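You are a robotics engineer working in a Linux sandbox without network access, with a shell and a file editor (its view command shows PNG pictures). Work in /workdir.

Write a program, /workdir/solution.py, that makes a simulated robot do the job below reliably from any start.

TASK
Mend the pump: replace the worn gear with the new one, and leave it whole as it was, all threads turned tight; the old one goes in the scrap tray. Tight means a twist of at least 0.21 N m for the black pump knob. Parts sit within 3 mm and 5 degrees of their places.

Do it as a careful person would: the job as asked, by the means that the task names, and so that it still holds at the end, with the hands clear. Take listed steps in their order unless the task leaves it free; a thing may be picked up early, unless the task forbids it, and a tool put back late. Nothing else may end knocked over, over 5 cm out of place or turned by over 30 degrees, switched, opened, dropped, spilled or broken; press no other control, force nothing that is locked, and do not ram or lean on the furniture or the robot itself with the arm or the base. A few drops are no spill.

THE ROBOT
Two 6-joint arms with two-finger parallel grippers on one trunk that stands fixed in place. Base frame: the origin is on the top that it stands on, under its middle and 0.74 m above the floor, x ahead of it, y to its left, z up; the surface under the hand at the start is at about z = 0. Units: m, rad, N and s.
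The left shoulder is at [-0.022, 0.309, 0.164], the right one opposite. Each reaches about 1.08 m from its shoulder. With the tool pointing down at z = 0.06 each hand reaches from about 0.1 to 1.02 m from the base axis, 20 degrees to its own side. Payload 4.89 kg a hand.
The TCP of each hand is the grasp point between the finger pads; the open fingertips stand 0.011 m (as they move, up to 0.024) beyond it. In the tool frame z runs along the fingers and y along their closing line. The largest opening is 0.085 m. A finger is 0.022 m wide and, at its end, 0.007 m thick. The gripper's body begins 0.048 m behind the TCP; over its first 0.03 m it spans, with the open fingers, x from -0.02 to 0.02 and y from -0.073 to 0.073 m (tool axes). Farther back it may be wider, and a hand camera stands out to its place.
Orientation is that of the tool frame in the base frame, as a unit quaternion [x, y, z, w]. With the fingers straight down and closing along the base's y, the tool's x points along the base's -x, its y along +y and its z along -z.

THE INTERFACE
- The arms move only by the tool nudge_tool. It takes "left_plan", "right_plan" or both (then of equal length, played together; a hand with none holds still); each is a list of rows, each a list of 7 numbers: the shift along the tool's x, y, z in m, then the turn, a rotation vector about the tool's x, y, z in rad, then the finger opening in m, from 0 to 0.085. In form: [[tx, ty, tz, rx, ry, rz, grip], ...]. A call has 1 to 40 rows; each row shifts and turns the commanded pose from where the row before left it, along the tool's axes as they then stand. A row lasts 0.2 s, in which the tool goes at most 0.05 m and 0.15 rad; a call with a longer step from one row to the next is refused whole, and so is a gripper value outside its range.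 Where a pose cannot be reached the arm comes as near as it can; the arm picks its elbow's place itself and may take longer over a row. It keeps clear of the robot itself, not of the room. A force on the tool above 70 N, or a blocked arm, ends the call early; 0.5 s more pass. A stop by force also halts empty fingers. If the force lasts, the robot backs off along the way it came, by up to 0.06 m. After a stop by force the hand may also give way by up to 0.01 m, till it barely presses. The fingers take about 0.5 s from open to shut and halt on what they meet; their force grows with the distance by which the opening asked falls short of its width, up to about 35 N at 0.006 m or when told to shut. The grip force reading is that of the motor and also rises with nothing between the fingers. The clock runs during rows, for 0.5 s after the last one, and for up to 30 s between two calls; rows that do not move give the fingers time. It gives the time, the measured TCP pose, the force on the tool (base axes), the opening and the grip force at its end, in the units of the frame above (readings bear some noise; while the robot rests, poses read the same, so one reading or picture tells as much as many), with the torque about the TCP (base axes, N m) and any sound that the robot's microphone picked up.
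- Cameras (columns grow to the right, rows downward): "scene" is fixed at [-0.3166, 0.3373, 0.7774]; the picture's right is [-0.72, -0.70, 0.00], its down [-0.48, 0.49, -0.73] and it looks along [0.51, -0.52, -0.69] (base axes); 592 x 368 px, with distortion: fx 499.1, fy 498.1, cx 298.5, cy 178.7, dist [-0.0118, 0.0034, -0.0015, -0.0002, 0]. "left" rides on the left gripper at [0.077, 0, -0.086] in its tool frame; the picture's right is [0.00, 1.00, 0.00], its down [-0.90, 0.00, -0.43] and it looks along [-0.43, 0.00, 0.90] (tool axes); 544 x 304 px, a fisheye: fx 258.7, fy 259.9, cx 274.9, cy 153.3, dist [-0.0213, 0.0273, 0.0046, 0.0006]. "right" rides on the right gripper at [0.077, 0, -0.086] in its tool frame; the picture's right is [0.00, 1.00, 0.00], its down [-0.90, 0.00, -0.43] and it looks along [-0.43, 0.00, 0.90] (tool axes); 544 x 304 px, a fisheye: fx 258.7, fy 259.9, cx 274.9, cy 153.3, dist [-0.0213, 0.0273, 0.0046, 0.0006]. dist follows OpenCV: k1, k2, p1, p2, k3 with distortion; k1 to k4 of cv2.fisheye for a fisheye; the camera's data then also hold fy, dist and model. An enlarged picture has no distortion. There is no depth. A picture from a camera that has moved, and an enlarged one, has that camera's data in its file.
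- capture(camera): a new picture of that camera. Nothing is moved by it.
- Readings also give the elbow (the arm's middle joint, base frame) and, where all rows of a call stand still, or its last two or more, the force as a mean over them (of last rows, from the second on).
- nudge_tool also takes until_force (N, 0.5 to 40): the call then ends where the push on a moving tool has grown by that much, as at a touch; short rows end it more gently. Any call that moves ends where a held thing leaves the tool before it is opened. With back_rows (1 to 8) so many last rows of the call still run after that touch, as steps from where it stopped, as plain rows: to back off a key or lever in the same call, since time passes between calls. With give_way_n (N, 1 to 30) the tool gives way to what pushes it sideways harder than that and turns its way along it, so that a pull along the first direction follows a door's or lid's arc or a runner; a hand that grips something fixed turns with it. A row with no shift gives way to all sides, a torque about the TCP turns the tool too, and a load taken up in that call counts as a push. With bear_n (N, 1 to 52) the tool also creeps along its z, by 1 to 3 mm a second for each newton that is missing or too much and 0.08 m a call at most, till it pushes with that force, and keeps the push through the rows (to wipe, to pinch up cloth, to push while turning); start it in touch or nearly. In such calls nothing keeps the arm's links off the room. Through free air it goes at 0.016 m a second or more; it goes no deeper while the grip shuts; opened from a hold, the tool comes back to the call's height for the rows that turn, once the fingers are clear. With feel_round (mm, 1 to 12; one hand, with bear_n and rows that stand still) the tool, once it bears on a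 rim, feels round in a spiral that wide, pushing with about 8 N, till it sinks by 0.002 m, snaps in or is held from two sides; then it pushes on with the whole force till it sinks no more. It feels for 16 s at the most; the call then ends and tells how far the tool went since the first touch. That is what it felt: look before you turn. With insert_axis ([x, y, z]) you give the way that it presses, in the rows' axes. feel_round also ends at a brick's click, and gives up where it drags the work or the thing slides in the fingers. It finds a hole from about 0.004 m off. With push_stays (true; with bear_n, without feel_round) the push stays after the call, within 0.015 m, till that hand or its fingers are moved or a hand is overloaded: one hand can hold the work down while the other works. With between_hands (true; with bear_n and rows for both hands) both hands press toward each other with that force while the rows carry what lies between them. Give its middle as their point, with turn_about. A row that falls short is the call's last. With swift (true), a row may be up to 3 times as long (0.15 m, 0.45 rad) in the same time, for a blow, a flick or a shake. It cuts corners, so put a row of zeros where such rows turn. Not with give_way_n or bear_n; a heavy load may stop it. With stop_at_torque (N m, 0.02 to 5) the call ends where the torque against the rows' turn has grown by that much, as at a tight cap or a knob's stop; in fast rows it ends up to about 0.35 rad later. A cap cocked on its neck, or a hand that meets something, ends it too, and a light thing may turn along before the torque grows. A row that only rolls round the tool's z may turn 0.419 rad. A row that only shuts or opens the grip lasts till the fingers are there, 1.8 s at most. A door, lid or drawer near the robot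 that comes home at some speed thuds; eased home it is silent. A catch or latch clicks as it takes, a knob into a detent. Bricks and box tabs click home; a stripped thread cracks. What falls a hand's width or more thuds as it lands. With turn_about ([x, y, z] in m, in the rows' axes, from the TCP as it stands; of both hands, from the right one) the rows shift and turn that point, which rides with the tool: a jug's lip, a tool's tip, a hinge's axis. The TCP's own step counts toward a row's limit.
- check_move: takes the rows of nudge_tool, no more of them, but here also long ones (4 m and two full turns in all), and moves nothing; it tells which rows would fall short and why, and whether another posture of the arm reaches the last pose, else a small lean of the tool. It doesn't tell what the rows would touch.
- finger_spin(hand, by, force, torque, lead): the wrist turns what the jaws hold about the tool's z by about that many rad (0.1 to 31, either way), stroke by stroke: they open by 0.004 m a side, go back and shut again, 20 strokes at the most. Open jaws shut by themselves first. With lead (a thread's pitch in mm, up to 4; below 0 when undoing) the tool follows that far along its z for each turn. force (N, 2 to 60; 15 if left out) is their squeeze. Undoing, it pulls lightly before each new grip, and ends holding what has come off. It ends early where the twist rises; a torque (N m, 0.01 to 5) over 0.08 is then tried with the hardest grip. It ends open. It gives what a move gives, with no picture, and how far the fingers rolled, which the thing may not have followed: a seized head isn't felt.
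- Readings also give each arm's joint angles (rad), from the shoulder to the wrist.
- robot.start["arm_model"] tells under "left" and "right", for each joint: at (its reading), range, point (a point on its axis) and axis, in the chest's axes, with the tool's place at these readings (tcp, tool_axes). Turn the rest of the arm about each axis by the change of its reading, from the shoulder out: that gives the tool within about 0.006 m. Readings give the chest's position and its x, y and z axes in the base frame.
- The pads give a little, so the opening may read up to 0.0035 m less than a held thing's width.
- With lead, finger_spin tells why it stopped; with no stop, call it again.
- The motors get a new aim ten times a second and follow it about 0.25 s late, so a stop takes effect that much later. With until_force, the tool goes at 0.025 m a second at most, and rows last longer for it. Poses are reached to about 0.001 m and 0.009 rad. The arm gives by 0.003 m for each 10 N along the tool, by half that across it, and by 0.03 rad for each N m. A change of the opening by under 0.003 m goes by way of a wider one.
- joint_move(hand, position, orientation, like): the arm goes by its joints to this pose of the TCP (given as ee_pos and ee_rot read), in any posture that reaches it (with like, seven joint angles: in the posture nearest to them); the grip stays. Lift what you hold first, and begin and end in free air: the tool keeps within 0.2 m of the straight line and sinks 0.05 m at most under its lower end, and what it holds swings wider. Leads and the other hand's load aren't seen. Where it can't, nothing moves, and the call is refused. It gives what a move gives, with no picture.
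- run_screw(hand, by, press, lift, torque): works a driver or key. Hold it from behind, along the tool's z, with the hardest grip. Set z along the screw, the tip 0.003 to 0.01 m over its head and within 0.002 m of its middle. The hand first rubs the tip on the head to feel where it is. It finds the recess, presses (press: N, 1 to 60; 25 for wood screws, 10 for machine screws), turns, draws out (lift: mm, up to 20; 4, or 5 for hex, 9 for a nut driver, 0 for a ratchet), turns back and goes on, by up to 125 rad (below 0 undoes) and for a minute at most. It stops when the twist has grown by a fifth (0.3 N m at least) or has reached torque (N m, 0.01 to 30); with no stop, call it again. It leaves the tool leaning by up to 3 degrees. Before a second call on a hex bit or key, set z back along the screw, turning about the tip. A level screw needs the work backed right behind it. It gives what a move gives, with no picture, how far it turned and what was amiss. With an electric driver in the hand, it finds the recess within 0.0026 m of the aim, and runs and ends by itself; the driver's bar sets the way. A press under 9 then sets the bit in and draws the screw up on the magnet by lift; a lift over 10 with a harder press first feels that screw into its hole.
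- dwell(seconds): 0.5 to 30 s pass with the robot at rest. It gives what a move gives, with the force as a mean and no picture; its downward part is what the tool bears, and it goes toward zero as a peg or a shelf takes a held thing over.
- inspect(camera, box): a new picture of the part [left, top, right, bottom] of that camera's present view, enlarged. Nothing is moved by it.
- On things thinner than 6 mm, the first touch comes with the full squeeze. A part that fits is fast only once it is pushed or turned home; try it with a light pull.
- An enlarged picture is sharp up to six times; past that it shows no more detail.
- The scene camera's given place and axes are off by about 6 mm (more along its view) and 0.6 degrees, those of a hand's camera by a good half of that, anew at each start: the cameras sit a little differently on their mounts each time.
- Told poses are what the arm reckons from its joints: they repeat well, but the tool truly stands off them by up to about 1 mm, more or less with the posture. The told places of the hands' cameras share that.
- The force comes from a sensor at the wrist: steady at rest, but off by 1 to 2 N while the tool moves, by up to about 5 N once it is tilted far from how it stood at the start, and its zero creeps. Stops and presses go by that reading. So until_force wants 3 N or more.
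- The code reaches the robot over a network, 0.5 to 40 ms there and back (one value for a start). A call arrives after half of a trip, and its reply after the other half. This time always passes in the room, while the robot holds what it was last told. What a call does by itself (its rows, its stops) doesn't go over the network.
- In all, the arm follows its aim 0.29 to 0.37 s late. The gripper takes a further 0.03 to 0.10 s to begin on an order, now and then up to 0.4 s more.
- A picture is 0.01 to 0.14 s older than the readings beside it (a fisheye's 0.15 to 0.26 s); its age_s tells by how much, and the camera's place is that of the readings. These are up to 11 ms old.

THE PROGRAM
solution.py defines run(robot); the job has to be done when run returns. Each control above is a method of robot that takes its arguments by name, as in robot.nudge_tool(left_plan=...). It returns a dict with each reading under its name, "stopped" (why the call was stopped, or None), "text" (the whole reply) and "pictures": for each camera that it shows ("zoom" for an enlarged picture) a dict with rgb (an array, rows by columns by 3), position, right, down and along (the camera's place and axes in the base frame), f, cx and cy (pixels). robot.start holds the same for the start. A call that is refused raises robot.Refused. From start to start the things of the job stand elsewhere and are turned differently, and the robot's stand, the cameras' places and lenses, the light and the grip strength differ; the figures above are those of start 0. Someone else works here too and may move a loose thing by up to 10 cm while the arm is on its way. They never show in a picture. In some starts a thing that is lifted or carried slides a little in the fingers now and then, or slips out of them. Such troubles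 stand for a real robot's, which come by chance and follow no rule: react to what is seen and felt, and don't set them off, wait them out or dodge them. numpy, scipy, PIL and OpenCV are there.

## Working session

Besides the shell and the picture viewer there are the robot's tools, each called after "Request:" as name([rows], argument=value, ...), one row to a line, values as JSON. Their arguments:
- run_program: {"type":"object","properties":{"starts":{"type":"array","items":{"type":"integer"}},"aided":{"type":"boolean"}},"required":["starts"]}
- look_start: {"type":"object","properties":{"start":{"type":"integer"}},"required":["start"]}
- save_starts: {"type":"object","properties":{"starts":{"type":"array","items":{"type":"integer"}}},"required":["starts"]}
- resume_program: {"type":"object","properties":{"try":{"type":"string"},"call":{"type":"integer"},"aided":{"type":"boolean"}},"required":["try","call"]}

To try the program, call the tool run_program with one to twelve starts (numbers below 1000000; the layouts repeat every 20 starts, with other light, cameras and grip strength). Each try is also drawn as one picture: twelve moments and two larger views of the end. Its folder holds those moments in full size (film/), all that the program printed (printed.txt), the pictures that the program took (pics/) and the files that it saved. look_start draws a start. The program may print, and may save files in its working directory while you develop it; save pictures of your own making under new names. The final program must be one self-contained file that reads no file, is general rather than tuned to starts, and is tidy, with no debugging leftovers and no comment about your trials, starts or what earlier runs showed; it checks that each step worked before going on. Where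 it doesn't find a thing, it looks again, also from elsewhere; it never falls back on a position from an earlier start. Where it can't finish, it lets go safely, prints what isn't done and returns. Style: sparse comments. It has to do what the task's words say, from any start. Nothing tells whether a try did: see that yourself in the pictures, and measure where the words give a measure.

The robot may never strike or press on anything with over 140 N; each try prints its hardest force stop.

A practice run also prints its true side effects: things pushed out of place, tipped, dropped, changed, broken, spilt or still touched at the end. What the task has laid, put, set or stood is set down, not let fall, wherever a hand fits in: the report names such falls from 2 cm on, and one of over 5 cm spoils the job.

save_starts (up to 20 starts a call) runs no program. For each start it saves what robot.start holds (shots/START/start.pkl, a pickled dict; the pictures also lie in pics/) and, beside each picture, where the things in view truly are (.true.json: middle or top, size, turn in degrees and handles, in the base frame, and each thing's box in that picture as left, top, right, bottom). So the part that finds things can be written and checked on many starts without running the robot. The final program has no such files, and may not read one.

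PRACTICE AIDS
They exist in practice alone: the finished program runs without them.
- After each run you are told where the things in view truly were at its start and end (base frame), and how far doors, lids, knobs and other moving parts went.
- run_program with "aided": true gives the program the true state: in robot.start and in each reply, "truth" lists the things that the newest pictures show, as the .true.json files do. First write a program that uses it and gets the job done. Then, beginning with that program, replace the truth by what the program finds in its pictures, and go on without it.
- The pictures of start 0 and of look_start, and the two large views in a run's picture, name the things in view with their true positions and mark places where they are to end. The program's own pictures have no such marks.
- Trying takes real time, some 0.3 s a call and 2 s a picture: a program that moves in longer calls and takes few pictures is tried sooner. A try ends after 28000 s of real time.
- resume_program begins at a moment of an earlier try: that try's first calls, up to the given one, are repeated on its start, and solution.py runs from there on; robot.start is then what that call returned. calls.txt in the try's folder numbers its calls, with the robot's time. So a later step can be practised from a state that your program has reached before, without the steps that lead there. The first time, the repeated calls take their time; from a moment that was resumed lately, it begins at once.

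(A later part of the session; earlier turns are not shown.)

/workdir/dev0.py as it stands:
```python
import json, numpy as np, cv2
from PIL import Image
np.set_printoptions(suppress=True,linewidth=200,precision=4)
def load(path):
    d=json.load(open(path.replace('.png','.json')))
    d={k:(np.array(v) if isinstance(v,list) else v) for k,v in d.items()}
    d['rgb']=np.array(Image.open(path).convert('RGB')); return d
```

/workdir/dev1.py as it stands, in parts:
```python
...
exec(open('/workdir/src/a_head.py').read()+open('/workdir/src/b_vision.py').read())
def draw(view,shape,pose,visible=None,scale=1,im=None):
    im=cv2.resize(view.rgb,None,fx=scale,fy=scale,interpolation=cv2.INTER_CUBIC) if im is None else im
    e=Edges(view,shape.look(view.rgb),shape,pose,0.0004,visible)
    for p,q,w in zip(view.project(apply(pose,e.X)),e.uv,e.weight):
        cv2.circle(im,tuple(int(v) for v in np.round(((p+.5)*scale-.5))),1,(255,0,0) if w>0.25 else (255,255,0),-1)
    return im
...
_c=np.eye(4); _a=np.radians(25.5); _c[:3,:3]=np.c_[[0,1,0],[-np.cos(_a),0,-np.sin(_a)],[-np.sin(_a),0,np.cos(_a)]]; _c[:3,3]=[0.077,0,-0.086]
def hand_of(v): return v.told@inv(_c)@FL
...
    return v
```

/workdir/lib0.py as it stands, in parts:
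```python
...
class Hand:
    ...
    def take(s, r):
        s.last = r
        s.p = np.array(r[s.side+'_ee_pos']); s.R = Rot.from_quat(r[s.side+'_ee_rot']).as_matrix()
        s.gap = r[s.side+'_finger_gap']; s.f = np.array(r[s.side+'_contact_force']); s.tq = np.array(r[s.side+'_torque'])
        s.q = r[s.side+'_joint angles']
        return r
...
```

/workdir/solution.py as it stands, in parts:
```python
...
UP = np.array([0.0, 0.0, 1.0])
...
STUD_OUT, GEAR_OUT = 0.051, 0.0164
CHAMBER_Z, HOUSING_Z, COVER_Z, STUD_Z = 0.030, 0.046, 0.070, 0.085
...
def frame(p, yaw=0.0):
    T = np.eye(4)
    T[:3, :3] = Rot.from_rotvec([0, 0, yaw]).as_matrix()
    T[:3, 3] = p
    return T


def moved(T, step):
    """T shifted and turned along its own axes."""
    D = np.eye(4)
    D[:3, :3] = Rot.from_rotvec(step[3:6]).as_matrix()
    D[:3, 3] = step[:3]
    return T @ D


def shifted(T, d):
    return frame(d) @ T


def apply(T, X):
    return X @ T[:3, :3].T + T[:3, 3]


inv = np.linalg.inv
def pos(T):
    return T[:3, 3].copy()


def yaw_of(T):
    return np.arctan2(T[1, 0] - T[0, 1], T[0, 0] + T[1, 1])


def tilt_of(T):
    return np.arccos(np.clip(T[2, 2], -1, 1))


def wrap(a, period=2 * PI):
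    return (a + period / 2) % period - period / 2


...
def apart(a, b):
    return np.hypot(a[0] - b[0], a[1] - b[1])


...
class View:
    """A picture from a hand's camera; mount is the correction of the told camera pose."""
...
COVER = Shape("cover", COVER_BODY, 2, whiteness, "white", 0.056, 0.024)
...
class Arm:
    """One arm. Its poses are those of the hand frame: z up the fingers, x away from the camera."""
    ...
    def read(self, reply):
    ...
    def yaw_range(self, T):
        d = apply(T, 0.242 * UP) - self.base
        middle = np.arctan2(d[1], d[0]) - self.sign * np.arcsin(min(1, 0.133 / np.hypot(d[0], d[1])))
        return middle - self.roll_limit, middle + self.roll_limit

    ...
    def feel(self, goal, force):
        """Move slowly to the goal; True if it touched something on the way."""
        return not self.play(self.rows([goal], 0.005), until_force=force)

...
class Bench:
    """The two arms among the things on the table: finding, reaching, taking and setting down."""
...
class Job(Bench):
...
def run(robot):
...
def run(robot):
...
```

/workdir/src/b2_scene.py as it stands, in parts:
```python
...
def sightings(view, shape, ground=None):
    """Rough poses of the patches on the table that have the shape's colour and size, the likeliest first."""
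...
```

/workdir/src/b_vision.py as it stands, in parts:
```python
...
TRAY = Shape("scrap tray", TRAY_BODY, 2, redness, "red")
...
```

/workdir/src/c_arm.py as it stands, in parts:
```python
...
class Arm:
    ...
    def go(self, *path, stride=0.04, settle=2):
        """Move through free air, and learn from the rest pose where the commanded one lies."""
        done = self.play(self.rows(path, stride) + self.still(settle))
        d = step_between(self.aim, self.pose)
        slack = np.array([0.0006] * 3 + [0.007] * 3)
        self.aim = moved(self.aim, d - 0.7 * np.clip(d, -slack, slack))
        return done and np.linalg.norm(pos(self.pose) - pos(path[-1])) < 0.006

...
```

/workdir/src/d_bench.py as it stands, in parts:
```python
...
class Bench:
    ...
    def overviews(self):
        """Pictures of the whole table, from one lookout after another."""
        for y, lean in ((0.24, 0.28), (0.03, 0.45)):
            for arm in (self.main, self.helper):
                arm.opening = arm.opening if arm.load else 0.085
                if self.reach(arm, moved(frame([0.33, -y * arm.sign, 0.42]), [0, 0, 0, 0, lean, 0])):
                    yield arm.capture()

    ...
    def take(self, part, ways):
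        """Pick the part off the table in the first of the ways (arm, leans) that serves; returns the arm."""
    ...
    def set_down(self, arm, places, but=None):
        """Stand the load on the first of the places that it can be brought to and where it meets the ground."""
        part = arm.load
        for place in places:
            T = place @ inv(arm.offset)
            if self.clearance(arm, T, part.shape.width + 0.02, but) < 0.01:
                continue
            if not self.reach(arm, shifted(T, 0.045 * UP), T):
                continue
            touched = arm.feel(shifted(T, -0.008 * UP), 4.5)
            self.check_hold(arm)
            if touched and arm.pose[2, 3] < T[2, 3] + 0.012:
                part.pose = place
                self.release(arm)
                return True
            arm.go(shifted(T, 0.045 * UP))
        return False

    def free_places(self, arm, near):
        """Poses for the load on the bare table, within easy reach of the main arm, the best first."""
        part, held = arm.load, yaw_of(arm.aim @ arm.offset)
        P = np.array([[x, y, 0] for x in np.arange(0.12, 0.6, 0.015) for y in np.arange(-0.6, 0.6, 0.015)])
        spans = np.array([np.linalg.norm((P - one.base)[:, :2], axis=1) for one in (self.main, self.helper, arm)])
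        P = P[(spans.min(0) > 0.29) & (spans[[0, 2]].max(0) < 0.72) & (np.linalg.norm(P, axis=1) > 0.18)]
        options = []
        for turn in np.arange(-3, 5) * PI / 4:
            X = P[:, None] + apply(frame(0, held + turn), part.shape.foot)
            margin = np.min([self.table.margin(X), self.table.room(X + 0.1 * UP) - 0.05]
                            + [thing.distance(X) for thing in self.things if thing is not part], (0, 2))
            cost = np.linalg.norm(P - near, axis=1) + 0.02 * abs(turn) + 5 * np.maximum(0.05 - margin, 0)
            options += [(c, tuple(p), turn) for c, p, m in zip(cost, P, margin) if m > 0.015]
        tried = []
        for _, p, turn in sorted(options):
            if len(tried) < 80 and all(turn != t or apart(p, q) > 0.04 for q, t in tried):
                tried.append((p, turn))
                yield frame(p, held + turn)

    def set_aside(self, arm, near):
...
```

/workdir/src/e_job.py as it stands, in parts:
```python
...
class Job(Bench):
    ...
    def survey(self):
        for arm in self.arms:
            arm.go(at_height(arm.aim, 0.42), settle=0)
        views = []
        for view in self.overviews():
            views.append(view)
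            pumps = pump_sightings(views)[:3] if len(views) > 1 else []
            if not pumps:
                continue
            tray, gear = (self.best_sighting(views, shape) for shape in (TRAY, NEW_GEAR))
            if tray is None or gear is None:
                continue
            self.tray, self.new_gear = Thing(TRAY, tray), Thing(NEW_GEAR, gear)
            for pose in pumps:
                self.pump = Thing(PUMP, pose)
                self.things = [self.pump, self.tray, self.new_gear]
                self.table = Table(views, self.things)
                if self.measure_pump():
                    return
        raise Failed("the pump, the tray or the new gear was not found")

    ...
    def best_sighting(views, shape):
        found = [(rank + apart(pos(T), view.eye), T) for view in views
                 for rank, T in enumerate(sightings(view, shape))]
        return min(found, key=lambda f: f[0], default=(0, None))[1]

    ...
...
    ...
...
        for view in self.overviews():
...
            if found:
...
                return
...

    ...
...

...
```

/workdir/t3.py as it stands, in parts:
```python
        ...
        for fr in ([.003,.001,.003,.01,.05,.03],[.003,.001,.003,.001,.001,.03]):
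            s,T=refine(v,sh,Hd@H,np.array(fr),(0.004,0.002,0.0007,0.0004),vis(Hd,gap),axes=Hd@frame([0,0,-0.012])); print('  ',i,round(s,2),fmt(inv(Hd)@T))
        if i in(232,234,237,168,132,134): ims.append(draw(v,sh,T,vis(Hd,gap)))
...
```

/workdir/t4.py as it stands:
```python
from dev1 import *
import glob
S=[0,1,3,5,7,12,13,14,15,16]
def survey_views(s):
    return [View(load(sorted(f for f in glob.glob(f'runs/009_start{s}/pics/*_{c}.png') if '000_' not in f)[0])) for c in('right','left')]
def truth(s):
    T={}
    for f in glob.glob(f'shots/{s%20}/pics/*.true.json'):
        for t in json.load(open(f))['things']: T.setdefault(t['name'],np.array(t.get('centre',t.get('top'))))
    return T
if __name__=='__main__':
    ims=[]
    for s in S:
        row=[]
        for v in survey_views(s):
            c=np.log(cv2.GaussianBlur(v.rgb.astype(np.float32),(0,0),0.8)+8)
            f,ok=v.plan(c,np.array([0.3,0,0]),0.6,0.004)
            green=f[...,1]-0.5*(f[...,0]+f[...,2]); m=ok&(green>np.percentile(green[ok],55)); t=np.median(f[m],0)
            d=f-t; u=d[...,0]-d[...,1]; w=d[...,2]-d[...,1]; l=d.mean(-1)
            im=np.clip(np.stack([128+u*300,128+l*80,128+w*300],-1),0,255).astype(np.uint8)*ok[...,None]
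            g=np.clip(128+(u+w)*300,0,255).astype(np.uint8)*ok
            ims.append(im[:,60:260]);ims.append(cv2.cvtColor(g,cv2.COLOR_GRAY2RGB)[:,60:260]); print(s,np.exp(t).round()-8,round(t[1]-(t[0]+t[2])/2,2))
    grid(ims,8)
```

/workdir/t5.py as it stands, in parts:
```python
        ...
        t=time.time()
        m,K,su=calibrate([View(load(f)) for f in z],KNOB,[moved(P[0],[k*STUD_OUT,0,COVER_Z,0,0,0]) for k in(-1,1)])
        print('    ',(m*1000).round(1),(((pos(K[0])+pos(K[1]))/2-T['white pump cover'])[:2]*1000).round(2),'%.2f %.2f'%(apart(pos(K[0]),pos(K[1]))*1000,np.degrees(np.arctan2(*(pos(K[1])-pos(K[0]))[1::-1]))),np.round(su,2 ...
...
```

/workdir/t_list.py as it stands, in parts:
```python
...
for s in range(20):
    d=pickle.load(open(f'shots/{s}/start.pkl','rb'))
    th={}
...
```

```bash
            low, high = arm.yaw_range(frame(p))
            self.make_way(arm)
            if not self.route(arm, frame(p + HOVER * UP, low), *(frame(p, a) for a in np.linspace(low, high, 3))):
                return False
        return True

    def measure_pump(self):
        """Look at the knobs from all round, which also tells how the camera sits on the hand."""
        arm = next((arm for arm in self.arms if self.serves_pump(arm)), None)
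        if arm is None:
            return False
        self.main, self.helper = arm, next(other for other in self.arms if other is not arm)
        middle, views = pos(self.pump.pose), []
        for yaw, x, y, z in ((0, 0.03, 0, 0.27), (0, 0.05, 0.04, 0.145), (1, 0, 0, 0.15), (2, 0.02, -0.04, 0.145),
                             (-1, 0.02, 0, 0.15)):
            pose = moved(frame(middle + z * UP, arm.sign * yaw * PI / 2), [x, arm.sign * y, 0, 0, 0, 0])
            if len(views) < 4 and self.reach(arm, pose):
                views.append(arm.zoom(middle + STUD_Z * UP, 0.075))
        if len(views) < 3:
            return False
        guess = [moved(self.pump.pose, [end * STUD_OUT, 0, COVER_Z, 0, 0, 0]) for end in (-1, 1)]
        mount, poses, supports = calibrate(views, KNOB, guess)
        a, b = pos(poses[0]), pos(poses[1])
        if np.median(supports) < 0.6 or abs(apart(a, b) - 2 * STUD_OUT) > 0.002:
            return False
        arm.mount = mount
        self.pump.pose = frame((a + b) / 2 * [1, 1, 0], np.arctan2(*(b - a)[1::-1]))
        yaw = min(yaw_of(self.pump.pose) + np.array([0, PI]),
                  key=lambda yaw: abs(wrap(yaw - np.mean(arm.yaw_range(self.pump.pose)))))
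        self.pump.pose = frame(pos(self.pump.pose), yaw)
        self.knobs = [Thing(KNOB, T, T) for T in poses]
        home = shifted(self.pump.pose, HOUSING_Z * UP)
        self.cover, self.worn_gear = Thing(COVER, home, home), None
        self.things += [*self.knobs, self.cover]
        return True

    def knob_grip(self, knob, height, way):
        """The grip on a knob that stands so high on its stud, at the start of a stroke, and the stroke's angle."""
        p = pos(knob.home) + (height + KNOB.grip_z) * UP
        low, high = self.main.yaw_range(frame(p))
        return frame(p, low if way > 0 else high), way * (high - low)

    def regrip_knob(self, knob, height, way):
        """Returns the stroke's angle, and the readings of lift and twist with the fingers free."""
        arm = self.main
        grip, angle = self.knob_grip(knob, height, way)
        arm.opening = KNOB.width + 0.012
        arm.play(arm.still() + arm.roll(arm.yaw_for(grip, 0) - arm.unwound(arm.aim)))
        arm.go(grip, settle=3)
        lift, twist = arm.force[2], arm.twist
        arm.set_grip(0)
        if not arm.holds(KNOB):
            raise Failed("a knob is not on its stud")
        return angle, lift, twist

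    def on_thread(self, lift):
        """A light pull tells whether the thread holds the knob."""
        arm = self.main
        arm.play(arm.rows([backed(arm.aim, 0.002)]) + arm.still(4))
        return arm.force[2] < lift - 2.8

    def remove_knob(self, knob):
        arm = self.main
        if knob.pose is not knob.home:
            return
        arm.opening = KNOB.width + 0.012
        grip = self.knob_grip(knob, 0, 1)[0]
        self.travel(arm, backed(grip, 0.045))
        if arm.feel(grip, 7):
            raise Failed("something is in the way at a knob")
        height = 0.0
        for _ in range(24):
            angle, lift, _ = self.regrip_knob(knob, height, 1)
            rise = min(angle / (2 * PI) * PITCH, THREAD_LENGTH + 0.0005 - height)
            arm.play(arm.roll(angle, rise))
            height += rise
            if self.on_thread(lift):
                continue
            arm.load, arm.offset = knob, frame(-KNOB.grip_z * UP)
            if self.lift(arm, STUD_Z - COVER_Z - height + 0.003, 8):
                return self.set_aside(arm, pos(self.pump.pose))
            arm.load = None
        raise Failed("a knob does not come off")

    def draw_out(self, part, yaw, depth):
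        """Take a loose part straight up out of the pump."""
        arm, grip = self.main, grip_on(part.shape, part.pose, yaw)
        arm.opening = part.shape.width + 0.014
        for force in (12, 25, 35):
            self.travel(arm, backed(grip, HOVER), grip)
            if self.grasp(arm, part, grip):
                if self.lift(arm, depth, force):
                    return
                self.release(arm)
        raise Failed(f"the {part.shape.name} does not come out")

    def remove_cover(self):
        if self.cover.pose is self.cover.home:
            self.draw_out(self.cover, yaw_of(self.pump.pose), STUD_Z - HOUSING_Z + 0.003)
            self.set_aside(self.main, pos(self.pump.pose))

    def gear_in_chamber(self, shape, ends):
        """Look straight down into the chamber for a gear of this colour; returns its pose or None."""
        arm, found = self.main, []
        for turn, back in ((0, 0.07), (-arm.sign * PI / 2, 0.07), (0, 0.05)):
            for end in ends:
                place = moved(self.pump.pose, [end * GEAR_OUT, 0, CHAMBER_Z, 0, 0, 0])
                if self.reach(arm, moved(moved(place, [0, 0, 0.095, 0, 0, turn]), [back, 0, 0, 0, 0, 0])):
                    gear = Thing(shape, place)
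                    if self.look(arm, gear, 0.005) and apart(pos(gear.pose), pos(place)) < 0.002:
                        return gear.pose
        return None

    def scrap_gear(self):
        arm = self.main
        if self.worn_gear is None:
            pose = self.gear_in_chamber(WORN_GEAR, (-1, 1))
            if pose is None:
                raise Failed("the worn gear was not seen in the pump")
            self.worn_gear, self.new_gear.home = Thing(WORN_GEAR, pose, pose), pose
            self.things.append(self.worn_gear)
        gear = self.worn_gear
        if gear.pose is gear.home:
            self.draw_out(gear, yaw_of(self.pump.pose), HOUSING_Z - CHAMBER_Z + 0.003)
            self.look_at_load(arm)
        for _ in range(4):
            if not arm.load:
                arm = self.take(gear, [self.way_to_tray()])
            if self.put_in_tray(arm):
                return
            if arm.load:
                self.set_aside(arm, (pos(self.tray.pose) + pos(self.pump.pose)) / 2)
            self.find_tray()
        raise Failed("the worn gear could not be put in the tray")

    def tray_floor(self):
        return shifted(self.tray.pose, TRAY_FLOOR * UP)

    def way_to_tray(self):
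        for lean in (0.0, *LEANS):
            for arm in sorted(self.arms, key=lambda arm: apart(arm.base, pos(self.tray.pose))):
                self.make_way(arm)
                for yaw, _ in self.grips(arm, Thing(WORN_GEAR, self.tray_floor()), [lean], self.tray)[:6]:
                    grip = grip_on(WORN_GEAR, self.tray_floor(), yaw, lean)
                    if self.route(arm, shifted(grip, 0.045 * UP), grip):
                        return arm, [lean]
        raise Failed("the tray is out of reach")

    def find_tray(self):
        for view in self.overviews():
            found = sightings(view, TRAY)
            if found:
                self.tray.pose = found[0]
                return
        raise Failed("the tray was not found")

    def redness_round(self, arm, place, radius):
        """The share of red on a small circle round the place."""
        view = arm.capture()
        X = pos(place) + np.c_[disc(radius), np.zeros(48)]
        uv = view.project(X[view.sees(X)])
        return map_coordinates(colours(view)["red"], uv.T[::-1], order=0).sum() / max(len(uv), 1)

    def put_in_tray(self, arm):
        held, floor = yaw_of(arm.aim @ arm.offset), self.tray_floor()
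        places = [frame(pos(floor), held + turn) for turn in sorted(np.arange(-5, 7) * PI / 6, key=abs)]
        return self.set_down(arm, places, self.tray) and self.redness_round(arm, floor, 0.032) > 0.5

    def fetch(self, part):
        """Have the part upright in the main hand, if need be by way of a handier place on the table."""
        for _ in range(4):
            arm = self.take(part, [(self.main, [0.0]), (self.main, LEANS), (self.helper, (0.0, *LEANS))])
            if arm is self.main and self.look_at_load(arm) and tilt_of(arm.offset) < 0.06:
                return
            self.set_aside(arm, pos(self.pump.pose))
        raise Failed(f"the {part.shape.name} could not be gripped square")

    def seat(self, part, place, yaw, depth):
        """Lower the load into its place, depth deep, with the hand near this yaw; True when it is down."""
        arm = self.main

        def target():
            offset = frame(pos(arm.offset), yaw_of(arm.offset))
            if part.shape is KNOB:
                return frame(pos(place) - apply(frame(0, yaw), pos(offset)), yaw)
            return turned_near(place, yaw + yaw_of(offset), part.shape.period if part.shape.round else 2 * PI) @ inv(offset)

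        def down():
            self.check_hold(arm)
            return abs(arm.pose[2, 3] - T[2, 3]) < 0.004

        for _ in range(2):
            self.travel(arm, at_height(target(), 0.155), target())
            self.look_at_load(arm)
            if tilt_of(arm.offset) > 0.06:
                return False
            T = target()
            arm.go(shifted(T, (depth + 0.012) * UP), stride=0.02, settle=1)
            arm.go(shifted(T, (depth + 0.004) * UP))
            touched = arm.feel(shifted(T, -0.005 * UP), 6)
            for _ in range(2):
                if not down() and arm.pose[2, 3] > T[2, 3]:
                    touched = True
                    arm.play(arm.still(3), bear_n=10, feel_round=4)
            if touched and down():
                return True
            arm.feel(at_height(arm.aim, T[2, 3] + depth + 0.004), 30)
            self.check_hold(arm)
        return False

    def fit(self, part, place, yaw, depth):
        for _ in range(3):
            self.fetch(part)
            if self.seat(part, place, yaw, depth):
                return
            self.set_aside(self.main, pos(self.pump.pose))
        raise Failed(f"the {part.shape.name} does not go into its place")

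    def fit_gear(self):
        gear = self.new_gear
        self.fit(gear, gear.home, yaw_of(self.pump.pose), HOUSING_Z - CHAMBER_Z)
        self.release(self.main)
        gear.pose = gear.home
        end = np.sign(apply(inv(self.pump.pose), pos(gear.home))[0])
        if self.gear_in_chamber(NEW_GEAR, [end]) is None:
            raise Failed("the new gear is not seen in its chamber")

    def fit_cover(self):
        self.fit(self.cover, self.cover.home, yaw_of(self.pump.pose), STUD_Z - HOUSING_Z)
        self.release(self.main)
        self.cover.pose = self.cover.home

    def fit_knob(self, knob):
        arm = self.main
        yaw = yaw_of(self.knob_grip(knob, THREAD_LENGTH, -1)[0]) - 0.1
        self.fit(knob, shifted(knob.home, THREAD_LENGTH * UP), yaw, STUD_Z - COVER_Z - THREAD_LENGTH)
        arm.load, knob.pose = None, knob.home
        height, caught, turned = THREAD_LENGTH, False, 0.0
        for stroke in range(14):
            angle, lift, twist = self.regrip_knob(knob, height, -1)
            fall = min(-angle / (2 * PI) * PITCH, height)
            before = arm.unwound(arm.pose)
            push = [] if caught else arm.rows([backed(arm.aim, -0.001)])
            free = arm.play(push + arm.roll(angle, -fall, 0.4 if turned < 4.2 * 2 * PI else 0.15), stop_at_torque=0.15)
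            turned += before - arm.unwound(arm.pose)
            if not free:
                break
            if not caught:
                arm.play(arm.rows([backed(arm.aim, 0.001)]))
                caught = self.on_thread(lift)
            height -= fall * caught
        else:
            raise Failed("a knob does not take its thread")
        best = 0.0
        for _ in range(30):
            if arm.unwound(arm.aim) < arm.yaw_range(arm.aim)[0] + 0.05:
                twist = self.regrip_knob(knob, 0, -1)[2]
            arm.play(arm.roll(-0.05) + arm.still(2))
            best = max(best, arm.twist - twist)
            if best > TIGHT:
                break
        arm.load = knob
        self.release(arm)
        if best < TIGHT_ENOUGH:
            raise Failed("a knob could not be turned tight")

    def check_result(self):
        arm = self.main
        self.travel(arm, frame(pos(self.pump.pose) + 0.16 * UP))
        for knob in self.knobs:
            if not self.look(arm, knob, 0.008) or apart(pos(knob.pose), pos(knob.home)) > 0.002:
                raise Failed("a knob does not sit right")


def run(robot):
    job = Job(robot)
    for step in (job.work, job.withdraw):
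        try:
            step()
        except (Failed, Slipped, robot.Refused) as why:
            print("Stopped:", why)
    print("Not done: " + "; ".join(name for name, _ in job.todo) if job.todo else "The pump is mended.")
E
cat > dbg.py <<'E'


import sys, time, traceback
np.set_printoptions(suppress=True, linewidth=200, precision=2)
_log = open('log.txt', 'w'); _n = [0]; _t0 = time.time(); _T = [0]
def L(*a):
    print(*a, file=_log, flush=True)
def who(k=2):
    f = sys._getframe(k); out = []
    while f and len(out) < 3:
        if f.f_code.co_name not in ('<genexpr>', '<lambda>', '<listcomp>', 'work', 'run', 'w', 'travel'): out.append(f.f_code.co_name)
        f = f.f_back
    return '<'.join(out)
def F(T): return '%s y%.1f t%.1f' % ((pos(T) * 1000).round(1), np.degrees(yaw_of(T)), np.degrees(tilt_of(T)))
_read = Arm.read
def read(h, r):
    _read(h, r); _T[0] = r['time']
    std = {'stopped', 'text', 'time', 'truth', 'pictures', 'chest position', 'chest axes', 'arm_model'}
    extra = {k: v for k, v in r.items() if k not in std and not k.startswith(('left_', 'right_', 'stopped')) and 'allow a turn' not in k}
    st = (r['stopped'] or '').replace('the force on the tool changed by as much as was asked', 'TOUCH').replace('the commanded pose now lies on the row', '')[:140]
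    L('#%d t%.0f %s %s | %s u%.2f gap%.1f f%s tw%.2f %s %s' % (_n[0], r['time'], h.side[0], who(3), F(h.pose), h.unwound(h.pose), h.gap * 1000, h.force.round(1), h.twist, st, extra or ''))
Arm.read = read
def wrapf(name, show):
    f = globals()[name]
    def w(*a, **k):
        r = f(*a, **k)
        if 'calibrate' not in who(): L('   ', name, who(), show(r, a))
        return r
    globals()[name] = w
wrapf('match', lambda r, a: '#%d %s %.2f %s' % (_n[0], a[1].name, r[0], F(r[1])))
wrapf('refine', lambda r, a: '#%d %s %.2f %s' % (_n[0], a[1].name, r[0], F(inv(a[0].hand) @ r[1] if len(a) > 3 else r[1])))
wrapf('calibrate', lambda r, a: '%s %s %s' % (r[0] * 1000, [F(T) for T in r[1]], np.round(r[2], 2)))
wrapf('sightings', lambda r, a: '#%d %s %s' % (_n[0], a[1].name, [F(T) for T in r]))
wrapf('pump_sightings', lambda r, a: [F(T) for T in r[:3]])
class Proxy:
    def __init__(s, r): s._r = r
    def __getattr__(s, k):
        f = getattr(s._r, k)
        if k in ('start', 'Refused'): return f
        def w(**a):
            _n[0] += 1
            r = f(**a)
            if k == 'check_move' and 'short' in r['text']: L('    no', who(), r['text'][:110].replace('\n', ' '))
            if r.get('truth') and k in ('capture',): L('    truth', [(t['name'][-9:], t.get('centre', t.get('top')), t.get('yaw'), t.get('tilt')) for t in r['truth']])
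            return r
        return w
_run = run
_slip = Job.after_slip
def after_slip(s, part):
    print('SLIP', part.shape.name, '#%d' % _n[0], F(part.pose)); return _slip(s, part)
Job.after_slip = after_slip
def run(robot):
    try: _run(Proxy(robot))
    except Exception: L(traceback.format_exc()); print(traceback.format_exc()[-600:])
    print('calls', _n[0], 'robot s %.0f' % _T[0], 'real s %.0f' % (time.time() - _t0))
E
cat > build.sh <<'E'
#!/bin/bash
cd /workdir; cat src/a_head.py src/b_vision.py src/b2_scene.py src/c_arm.py src/d_bench.py $(ls src/d2_*.py 2>/dev/null) src/e_job.py "$@" > solution.py; python -m pyflakes solution.py 2>/dev/null | head; python -c "import ast;ast.parse(open('solution.py').read())"; wc -l solution.py
E
chmod +x build.sh; ./build.sh dbg.py
cat >> dev1.py <<'E'
def V(path,mount=np.zeros(6),gap=0.085):
    v=View(load(path),mount,None,gap); 
    if 'zoom' in path: v.hand=None
    else: v.hand=hand_of(v)
    return v
E
cat runs/008_start1/pics/141_zoom.json
```

```text
1309 solution.py
{"position": [0.2294, -0.0539, 0.2003], "right": [-1.0, 0.0039, -0.002], "down": [0.0027, 0.9031, 0.4295], "along": [0.0035, 0.4295, -0.9031], "f": 1467.0, "cx": 280.9, "cy": 808.2, "age_s": 0.202}
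```

```bash
cd /workdir && python - <<'E'
s=open('dev1.py').read(); s=s[:s.index('def V(')]
s+='''def V(path,mount=np.zeros(6),gap=0.085):
    v=View(load(path),mount,None,gap); v.hand=hand_of(v); return v
'''
s=s.replace(",visible=None","").replace(",0.0004,visible)",",0.0004)")
open('dev1.py','w').write(s)
E
sed -i 's/View(load(sorted(\(.*\))\[0\]))/V(sorted(\1)[0])/' t4.py; sed -i 's/View(load(f))/V(f)/' t5.py
cat > mock.py <<'E'
import sys,pickle,glob,os,time
from dev0 import *
s=int(sys.argv[1])
exec(open('solution.py').read().replace("open('log.txt', 'w')","open('/tmp/log.txt','w')"))
class R:
    class Refused(Exception): pass
    def __init__(r):
        r.start=pickle.load(open(f'shots/{s}/start.pkl','rb')); r.T={}; r.gap={}; r.t=0; r.pull=0; r.n=0
        for a in('left','right'):
            T=frame(r.start[a+'_ee_pos']); T[:3,:3]=Rot.from_quat(r.start[a+'_ee_rot']).as_matrix(); r.T[a]=T; r.gap[a]=0.085
    def reply(r,stopped=None,fz=0,tw=0):
        d=dict(stopped=stopped,time=r.t,text='')
        for a,T in r.T.items():
            H=T@np.diag([-1.,1,-1,1]); arm=[x for x in JOB.arms if x.side==a][0]; m=np.mean(arm.yaw_range(H)); y=m+wrap(yaw_of(H)-m)
            d.update({a+'_ee_pos':pos(T),a+'_ee_rot':Rot.from_matrix(T[:3,:3]).as_quat(),a+'_finger_gap':r.gap[a],a+'_joint angles':[y*arm.sign,0,0,0,0,0,0],a+'_contact_force':[0,0,fz],a+'_torque':[0,0,tw]})
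        return d
    def nudge_tool(r,**k):
        a='left' if 'left_plan' in k else 'right'; st=None; fz=tw=0; w=who(3)+who(5)
        for row in k[a+'_plan']:
            assert np.linalg.norm(row[:3])<=0.05 and (np.linalg.norm(row[3:6])<=0.15 or (abs(row[5])<=0.419 and not any(row[3:5]))),row
            r.T[a]=moved(r.T[a],np.array(row[:6])); r.t+=0.2
            if row[6]>0: r.gap[a]=row[6]
            elif r.gap[a] not in(0.032,0.0125,0.056): r.gap[a]=max(x for x in(0.032,0.0125,0.056) if x<r.gap[a]-0.009)
        r.t+=0.5
        if 'until_force' in k and('set_down' in w or 'seat' in w): st='touch'; r.T[a]=shifted(r.T[a],0.006*UP)
        if 'on_thread' in w: r.pull+=1; fz=-6*(r.pull%8>0)
        if 'stop_at_torque' in k: r.n+=1; st='torque' if r.n%8==0 else None
        elif 'fit_knob' in w and 'regrip' not in w: tw=0.5
        return r.reply(st,fz,tw)
    def check_move(r,**k):
        a='left' if 'left_plan' in k else 'right'; T=r.T[a]; ok=True
        for row in k[a+'_plan']:
            for i in range(1,6):
                W=apply(moved(T,np.array(row[:6])*i/5),-0.242*UP); ok&=min(apart(W,[.06,y]) for y in(.42,-.42))>0.232
            T=moved(T,np.array(row[:6]))
        return dict(text='ok' if ok else 'short')
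    def capture(r,camera): return dict(pictures={camera:load(sorted(f for f in glob.glob(f'runs/009_start{s}/pics/*_{camera}.png') if '000_' not in f)[0])})
    def inspect(r,camera,box): return dict(pictures={'zoom':load('runs/008_start1/pics/141_zoom.png')})
match=lambda v,sh,near,reach:(0.9,frame(near,[yaw_of(t.pose) for t in JOB.things if t.shape is sh][0] if sh is COVER else 0))
refine=lambda v,sh,pose,*a:(0.9,pose)
calibrate=lambda v,sh,poses:(np.zeros(6),[moved(JOB.pump.pose,[e*STUD_OUT,0,COVER_Z,0,0,0]) for e in(-1,1)],[1])
Job.redness_round=lambda *a:1
_v=Arm.view
def view(a,p):
    v=_v(a,p); _c=np.eye(4); _a=np.radians(25.5); _c[:3,:3]=np.c_[[0,1,0],[-np.cos(_a),0,-np.sin(_a)],[-np.sin(_a),0,np.cos(_a)]]; _c[:3,3]=[0.077,0,-0.086]; v.hand=v.told@inv(_c)@np.diag([-1.,1,-1,1]); return v
Arm.view=view
_i=Job.__init__
def init(j,r):
    global JOB; JOB=j; _i(j,r)
Job.__init__=init
_sd=Bench.set_down
def sd(b,arm,*a):
    p=arm.load; ok=_sd(b,arm,*a); print('  ',arm.side,p.shape.name,ok,F(p.pose),'hand %.0f %.0f'%(np.degrees(yaw_of(arm.aim)),np.degrees(tilt_of(arm.aim)))); return ok
Bench.set_down=sd
run(R())
E
for s in 0 1 3 5 7 12 13 14 15 16; do echo == $s; python mock.py $s; grep -c '^    no' /tmp/log.txt; done
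```

```text
== 0
   right knob True [210.  15.   0.] y-72.8 t0.0 hand -73 0
   right knob True [ 120. -135.    0.] y-12.8 t0.0 hand -13 0
   right cover True [345. 240.   0.] y91.2 t0.0 hand 91 0
   right worn gear True [227.9 147.9   4. ] y108.0 t0.0 hand 91 0
   right new gear True [120. 135.   0.] y72.0 t0.0 hand 28 29
The pump is mended.
calls 341 robot s 594 real s 4
10
== 1
   right knob True [135. 120.   0.] y-147.9 t0.0 hand -148 0
   right knob True [270. 120.   0.] y-138.5 t0.0 hand -139 0
   right cover True [375. 180.   0.] y90.0 t0.0 hand 90 0
   right worn gear True [230.  247.9   4. ] y72.0 t0.0 hand 90 0
The pump is mended.
calls 316 robot s 553 real s 3
0
== 3
   right knob True [165.  75.   0.] y-154.5 t0.0 hand -154 0
   right knob True [ 285. -225.    0.] y-142.8 t0.0 hand -143 0
   right cover True [ 345. -345.    0.] y90.0 t0.0 hand 90 0
   right worn gear True [232.7 201.8   4. ] y72.0 t0.0 hand 90 0
The pump is mended.
calls 319 robot s 583 real s 3
0
== 5
   right knob True [ 255. -165.    0.] y173.1 t0.0 hand 173 0
   right knob True [210. 120.   0.] y-133.0 t0.0 hand -133 0
   right cover True [ 330. -285.    0.] y91.2 t0.0 hand 91 0
   right worn gear False [179.3 -35.4  30. ] y108.0 t0.0 hand 91 0
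   right worn gear True [135. 120.   0.] y108.0 t0.0 hand 91 0
   left worn gear True [176.2 249.1   4. ] y108.0 t0.0 hand -76 17
   right new gear True [135. 120.   0.] y144.0 t0.0 hand 44 17
The pump is mended.
calls 421 robot s 602 real s 7
68
== 7
   right knob True [150. 105.   0.] y-148.2 t0.0 hand -148 0
   right knob True [ 240. -120.    0.] y174.9 t0.0 hand 175 0
   right cover True [ 135. -120.    0.] y90.0 t0.0 hand 90 0
   right worn gear True [284.5 164.6   4. ] y72.0 t0.0 hand 90 0
The pump is mended.
calls 316 robot s 557 real s 3
0
== 12
   right knob True [ 150. -120.    0.] y103.2 t0.0 hand 103 0
   right knob True [180.  15.   0.] y-152.4 t0.0 hand -152 0
   right cover True [ 345. -360.    0.] y135.0 t0.0 hand 135 0
   right worn gear True [275.8 150.8   4. ] y72.0 t0.0 hand 90 0
   right new gear True [270.  15.   0.] y108.0 t0.0 hand 53 17
The pump is mended.
calls 331 robot s 569 real s 4
0
== 13
   right knob True [285. -75.   0.] y171.2 t0.0 hand 171 0
   right knob True [405. 120.   0.] y-92.0 t0.0 hand -92 0
   right cover True [165. -75.   0.] y135.0 t0.0 hand 135 0
   right worn gear True [288. 349.   4.] y72.0 t0.0 hand 90 0
The pump is mended.
calls 319 robot s 578 real s 3
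0
== 14
   right knob True [ 240. -120.    0.] y-88.0 t0.0 hand -88 0
   right knob True [ 135. -120.    0.] y-172.4 t0.0 hand -172 0
   right cover True [ 300. -240.    0.] y90.0 t0.0 hand 90 0
   right worn gear False [176.   64.6  30. ] y72.0 t0.0 hand 90 0
   right worn gear True [255. -45.   0.] y72.0 t0.0 hand 90 0
   left worn gear True [178.2 329.7   4. ] y72.0 t0.0 hand -97 29
The pump is mended.
calls 349 robot s 593 real s 4
12
== 15
   right knob True [ 150. -120.    0.] y177.8 t0.0 hand 178 0
   right knob True [ 285. -225.    0.] y139.7 t0.0 hand 140 0
   right cover True [ 360. -285.    0.] y45.0 t0.0 hand 45 0
   right worn gear False [180.   13.6  30. ] y72.0 t0.0 hand 90 0
   right worn gear True [210. 165.   0.] y72.0 t0.0 hand 90 0
   left worn gear True [177.6 294.1   4. ] y102.0 t0.0 hand -90 17
The pump is mended.
calls 339 robot s 606 real s 4
2
== 16
   right knob True [165.  75.   0.] y-140.6 t0.0 hand -141 0
   right knob True [ 255. -180.    0.] y-85.8 t0.0 hand -86 0
   right cover True [255. 195.   0.] y90.0 t0.0 hand 90 0
   right worn gear False [130.  -85.4  30. ] y72.0 t0.0 hand 90 0
   right worn gear True [225.  45.   0.] y72.0 t0.0 hand 90 0
   left worn gear True [129.8 194.    4. ] y72.0 t0.0 hand -6 0
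   right new gear True [240. -75.   0.] y27.0 t0.0 hand 29 17
The pump is mended.
calls 380 robot s 625 real s 5
24
```

```bash
cd /workdir && python - <<'E'
p='src/e_job.py'; s=open(p).read()
s=s.replace('''        for _ in range(4):
            if not arm.load:
                arm = self.take(gear, [self.way_to_tray()])
            if self.put_in_tray(arm):
                return
            if arm.load:
                self.set_aside(arm, (pos(self.tray.pose) + pos(self.pump.pose)) / 2)
            self.find_tray()
''','''        for _ in range(4):
            if not arm.load:
                self.find_tray()
                arm = self.take(gear, [self.way_to_tray()])
            if self.put_in_tray(arm):
                return
            if arm.load:
                self.set_aside(arm, (pos(self.tray.pose) + pos(self.pump.pose)) / 2)
''')
s=s.replace('''        for view in self.overviews():
            found = sightings(view, TRAY)
            if found:
                self.tray.pose = found[0]
                return
''','''        views = []
        for view in self.overviews():
            views.append(view)
            pose = self.best_sighting(views, TRAY)
            if pose is not None and len(views) > 1:
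                self.tray.pose = pose
                return
''')
open(p,'w').write(s)
p='src/d_bench.py'; s=open(p).read()
s=s.replace('''        part = arm.load
        for place in places:
            T = place @ inv(arm.offset)
            if self.clearance''','''        part, taken = arm.load, []
        for place in places:
            T = place @ inv(arm.offset)
            if any(apart(pos(place), p) < 0.05 for p in taken):
                continue
            if self.clearance''').replace('''            arm.go(shifted(T, 0.045 * UP))
        return False''','''            taken.append(pos(place))
            arm.go(shifted(T, 0.045 * UP))
        return False''').replace("np.linalg.norm(P, axis=1) > 0.18","np.linalg.norm(P, axis=1) > 0.2")
open(p,'w').write(s)
E
./build.sh dbg.py; python mock.py 14
```

```text
1314 solution.py
   right knob True [ 240. -120.    0.] y-88.0 t0.0 hand -88 0
   right knob True [ 150. -135.    0.] y-172.4 t0.0 hand -172 0
   right cover True [ 300. -240.    0.] y90.0 t0.0 hand 90 0
   right worn gear False [176.   64.6  30. ] y72.0 t0.0 hand 90 0
   right worn gear True [255. -45.   0.] y72.0 t0.0 hand 90 0
   left worn gear True [171.7 351.1   4. ] y102.0 t0.0 hand -67 29
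The pump is mended.
calls 351 robot s 612 real s 5
```

Request:
run_program(starts=[0,1,7,14], aided=true)

```text
start 0: the program ran to its end; ended at 707 s after 355 calls; force stops 0; side effects: none; picture: runs/010_start0/film.png
truly, at the start (base frame, m): new gear middle [0.193, -0.345, 0.018], turned 46.0 degrees; white pump cover middle [0.23, -0.12, 0.058], turned -90.0 degrees; black pump knob middle [0.23, -0.069, 0.082], turned -90.0 degrees; black pump knob middle [0.23, -0.171, 0.082], turned -90.0 degrees; scrap tray top [0.23, 0.15, 0.004], turned -87.0 degrees; leaflet middle [0.416, -0.117, 0.133], turned -90.0 degrees; scrap tray middle [0.23, 0.15, 0.014], turned -87.0 degrees
truly, at the end (base frame, m): new gear middle [0.23, -0.136, 0.048], turned -144.0 degrees; white pump cover middle [0.23, -0.119, 0.058], turned -90.0 degrees; black pump knob middle [0.23, -0.069, 0.081], turned -39.0 degrees; black pump knob middle [0.23, -0.171, 0.081], turned 52.0 degrees; worn gear middle [0.227, 0.149, 0.022], turned -72.0 degrees; scrap tray top [0.23, 0.15, 0.004], turned -87.0 degrees; leaflet middle [0.416, -0.117, 0.133], turned -90.0 degrees; scrap tray middle [0.23, 0.15, 0.014], turned -87.0 degrees
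The pump is mended.
calls 355 robot s 707 real s 1691

start 1: the program ran to its end; ended at 294 s after 153 calls; force stops 0; side effects: none; picture: runs/010_start1/film.png
truly, at the start (base frame, m): new gear middle [0.224, -0.227, 0.018], turned -68.0 degrees; white pump cover middle [0.23, -0.02, 0.058], turned -90.0 degrees; black pump knob middle [0.23, 0.031, 0.082], turned -90.0 degrees; black pump knob middle [0.23, -0.071, 0.082], turned -90.0 degrees; scrap tray top [0.23, 0.25, 0.004], turned -87.0 degrees; leaflet middle [0.455, -0.152, 0.133], turned -101.0 degrees; grease carton middle [0.56, 0.41, 0.02], turned -82.0 degrees
truly, at the end (base frame, m): new gear middle [0.224, -0.227, 0.018], turned -68.0 degrees; white pump cover middle [0.229, -0.02, 0.058], turned -90.0 degrees; black pump knob middle [0.225, 0.121, 0.012], turned 149.0 degrees; black pump knob middle [0.315, 0.121, 0.012], turned 104.0 degrees; scrap tray top [0.23, 0.25, 0.004], turned -87.0 degrees; leaflet middle [0.455, -0.152, 0.133], turned -101.0 degrees; scrap tray middle [0.23, 0.25, 0.014], turned -87.0 degrees
SLIP cover #130 [229.3 -20.5   0. ] y89.8 t0.0
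Stopped: the worn gear was not seen in the pump
Not done: put the worn gear in the tray; fit the new gear; fit the cover; fit and tighten the first knob; fit and tighten the second knob; check the result
calls 153 robot s 294 real s 605

start 7: the program ran to its end; ended at 439 s after 361 calls; force stops 0; side effects: none; picture: runs/010_start7/film.png
truly, at the start (base frame, m): new gear middle [0.362, 0.041, 0.018], turned -108.0 degrees; white pump cover middle [0.28, 0.03, 0.058], turned -90.0 degrees; black pump knob middle [0.28, 0.081, 0.082], turned -90.0 degrees; black pump knob middle [0.28, -0.021, 0.082], turned -90.0 degrees; scrap tray top [0.283, 0.167, 0.004], turned 1.0 degrees; leaflet middle [0.55, 0.067, 0.133], turned -78.0 degrees; grease carton middle [0.61, 0.46, 0.02], turned -82.0 degrees
truly, at the end (base frame, m): steel drive gear middle [0.28, 0.046, 0.048], turned -91.0 degrees; new gear middle [0.28, 0.014, 0.048], turned 0.0 degrees; white pump cover middle [0.28, 0.03, 0.058], turned -90.0 degrees; black pump knob middle [0.332, -0.119, 0.012], turned 116.0 degrees; black pump knob middle [0.15, 0.2, 0.012], turned -157.0 degrees; worn gear middle [0.286, 0.166, 0.022], turned -72.0 degrees; scrap tray top [0.283, 0.167, 0.004], turned 1.0 degrees; scrap tray middle [0.283, 0.167, 0.014], turned 1.0 degrees
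SLIP knob #70 [149.5 135.    0. ] y-147.6 t0.0
SLIP cover #134 [205. -83.   0.] y123.6 t0.0
Stopped: the knob was not found upright and within reach
Not done: fit and tighten the first knob; fit and tighten the second knob; check the result
calls 361 robot s 438 real s 947

start 14: the program ran to its end; ended at 709 s after 375 calls; force stops 0; side effects: none; picture: runs/010_start14/film.png
truly, at the start (base frame, m): new gear middle [0.19, -0.051, 0.018], turned 46.0 degrees; white pump cover middle [0.18, 0.08, 0.058], turned -90.0 degrees; black pump knob middle [0.18, 0.131, 0.082], turned -90.0 degrees; black pump knob middle [0.18, 0.029, 0.082], turned -90.0 degrees; scrap tray top [0.18, 0.35, 0.004], turned -87.0 degrees; grease carton middle [0.51, 0.51, 0.02], turned -82.0 degrees
truly, at the end (base frame, m): white pump cover middle [0.18, 0.081, 0.058], turned -90.0 degrees; black pump knob middle [0.18, 0.131, 0.081], turned -150.0 degrees; black pump knob middle [0.18, 0.029, 0.081], turned -115.0 degrees; worn gear middle [0.172, 0.349, 0.022], turned -132.0 degrees; scrap tray top [0.18, 0.35, 0.004], turned -87.0 degrees; leaflet middle [0.4, 0.141, 0.133], turned -83.0 degrees; scrap tray middle [0.18, 0.35, 0.014], turned -87.0 degrees
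The pump is mended.
calls 375 robot s 709 real s 1709
```

```bash
cd /workdir; ls runs/010_start1 runs/010_start1/pics | head -60 | tr '\n' ' '; echo; sed -n '/^#12[2-9] /,$p' runs/010_start1/log.txt | cut -c1-260 | head -40
```

```text
runs/010_start1: calls.txt film film.png log.txt pics printed.txt solution.py  runs/010_start1/pics: 000_left.json 000_left.png 000_right.json 000_right.png 000_scene.json 000_scene.png 007_right.json 007_right.png 012_left.json 012_left.png 019_zoom.json 019_zoom.png 023_zoom.json 023_zoom.png 026_zoom.json 026_zoom.png 030_zoom.json 030_zoom.png 087_zoom.json 087_zoom.png 094_zoom.json 094_zoom.png 144_zoom.json 144_zoom.png 152_zoom.json 152_zoom.png 164_right.json 164_right.png 168_zoom.json 168_zoom.png 171_zoom.json 171_zoom.png 174_zoom.json 174_zoom.png 177_zoom.json 177_zoom.png 180_zoom.json 180_zoom.png 183_zoom.json 183_zoom.png 
#124 t263 r go<reach<draw_out | [229.6 -20.1 129.7] y89.5 t0.3 u1.56 gap70.4 f[ 0.7  0.7 -0. ] tw0.03  
#125 t264 r go<grasp<draw_out | [230.4 -20.2 109.7] y90.0 t0.3 u1.57 gap70.4 f[0.5 0.9 0.6] tw0.02  
#126 t266 r feel<grasp<draw_out | [230.  -19.8  69.7] y90.0 t0.3 u1.57 gap70.4 f[1.5 0.8 0.7] tw0.02  
#127 t267 r go<grasp<draw_out | [230.1 -19.8  69.8] y90.0 t0.3 u1.57 gap70.4 f[1.2 0.6 0.1] tw0.02  
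#128 t269 r set_grip<grasp<draw_out | [229.8 -20.2  69.8] y89.7 t0.1 u1.57 gap56.0 f[0.6 0.2 1.2] tw0.00  
#129 t271 r feel<lift<draw_out | [229.3 -20.2 111.8] y89.7 t0.3 u1.57 gap0.0 f[ 0.8  0.8 -0.6] tw0.00 stopped in row 9 (right hand): the held thing left the tool; the commanded pose is now the measured one 
#130 t272 r check_hold<lift<draw_out | [229.3 -20.2 111.8] y89.7 t0.3 u1.57 gap0.0 f[ 0.8  0.8 -0.6] tw0.01  
#131 t274 r go<after_slip<after_slip | [229.3 -20.6 151.4] y89.7 t0.3 u1.57 gap0.0 f[0.4 0.7 0. ] tw0.01  
#132 t275 r set_grip<after_slip<after_slip | [229.3 -20.6 151.3] y89.7 t0.3 u1.57 gap85.1 f[ 0.4  0.9 -0.4] tw0.02  
    truth [('new gear', [0.224, -0.227, 0.018], -68.0, 0), ('ump cover', [0.229, -0.02, 0.058], -90.0, 0), ('pump knob', [0.225, 0.121, 0.012], 149.0, 0), ('pump knob', [0.315, 0.121, 0.012], 104.0, 0), ('crap tray', [0.23, 0.25, 0.004], -87.0, None), ('leafle
#135 t277 r go<reach<gear_in_chamber | [229.8  33.3 125. ] y89.7 t0.3 u1.57 gap85.1 f[0.9 0.4 0.2] tw0.04  
    match look<gear_in_chamber<scrap_gear #136 worn gear 0.19 [225.1 -41.8  30. ] y18.0 t0.0
    refine look<gear_in_chamber<scrap_gear #136 worn gear 0.00 [225.1 -41.8  30. ] y18.0 t0.0
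#138 t279 r go<reach<gear_in_chamber | [230.1  65.7 125. ] y89.7 t0.3 u1.57 gap85.1 f[ 0.5  0.9 -0.4] tw0.02  
    match look<gear_in_chamber<scrap_gear #139 worn gear 0.20 [225.2  -9.   30. ] y3.0 t0.0
    refine look<gear_in_chamber<scrap_gear #139 worn gear 0.00 [225.2  -9.   30. ] y3.0 t0.0
#141 t283 r go<reach<gear_in_chamber | [299.7 -37.3 124.8] y0.0 t0.2 u0.00 gap85.1 f[ 0.9  0.7 -0.3] tw0.02  
    match look<gear_in_chamber<scrap_gear #142 worn gear 0.23 [234.8 -33.7  30. ] y30.0 t0.0
    refine look<gear_in_chamber<scrap_gear #142 worn gear 0.00 [234.8 -33.7  30. ] y30.0 t0.0
#144 t284 r go<reach<gear_in_chamber | [299.3  -4.3 124.9] y0.0 t0.2 u0.00 gap85.1 f[0.7 0.7 0.1] tw0.02  
    match look<gear_in_chamber<scrap_gear #145 worn gear 0.24 [234.9  -4.7  30. ] y3.0 t0.0
    refine look<gear_in_chamber<scrap_gear #145 worn gear 0.00 [234.9  -4.7  30. ] y3.0 t0.0
#147 t288 r go<reach<gear_in_chamber | [230.2  13.  124.8] y89.5 t0.3 u1.56 gap85.1 f[0.8 0.7 0.1] tw0.03  
    match look<gear_in_chamber<scrap_gear #148 worn gear -0.01 [225.1 -41.8  30. ] y30.0 t0.0
    refine look<gear_in_chamber<scrap_gear #148 worn gear 0.00 [225.1 -41.8  30. ] y30.0 t0.0
#150 t290 r go<reach<gear_in_chamber | [229.9  46.5 124.9] y90.0 t0.3 u1.57 gap85.1 f[0.6 0.8 0. ] tw0.00  
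    match look<gear_in_chamber<scrap_gear #151 worn gear 0.09 [234.9   0.7  30. ] y0.0 t0.0
    refine look<gear_in_chamber<scrap_gear #151 worn gear 0.00 [234.9   0.7  30. ] y0.0 t0.0
#152 t292 r go<withdraw<<module> | [230.4  45.9 360.5] y90.0 t0.3 u1.57 gap85.1 f[0.7 0.6 0.8] tw0.01  
#153 t294 l go<withdraw<<module> | [330.2 300.  599.8] y0.2 t0.4 u0.00 gap85.1 f[ 0.6 -0.  -0. ] tw0.00  
```

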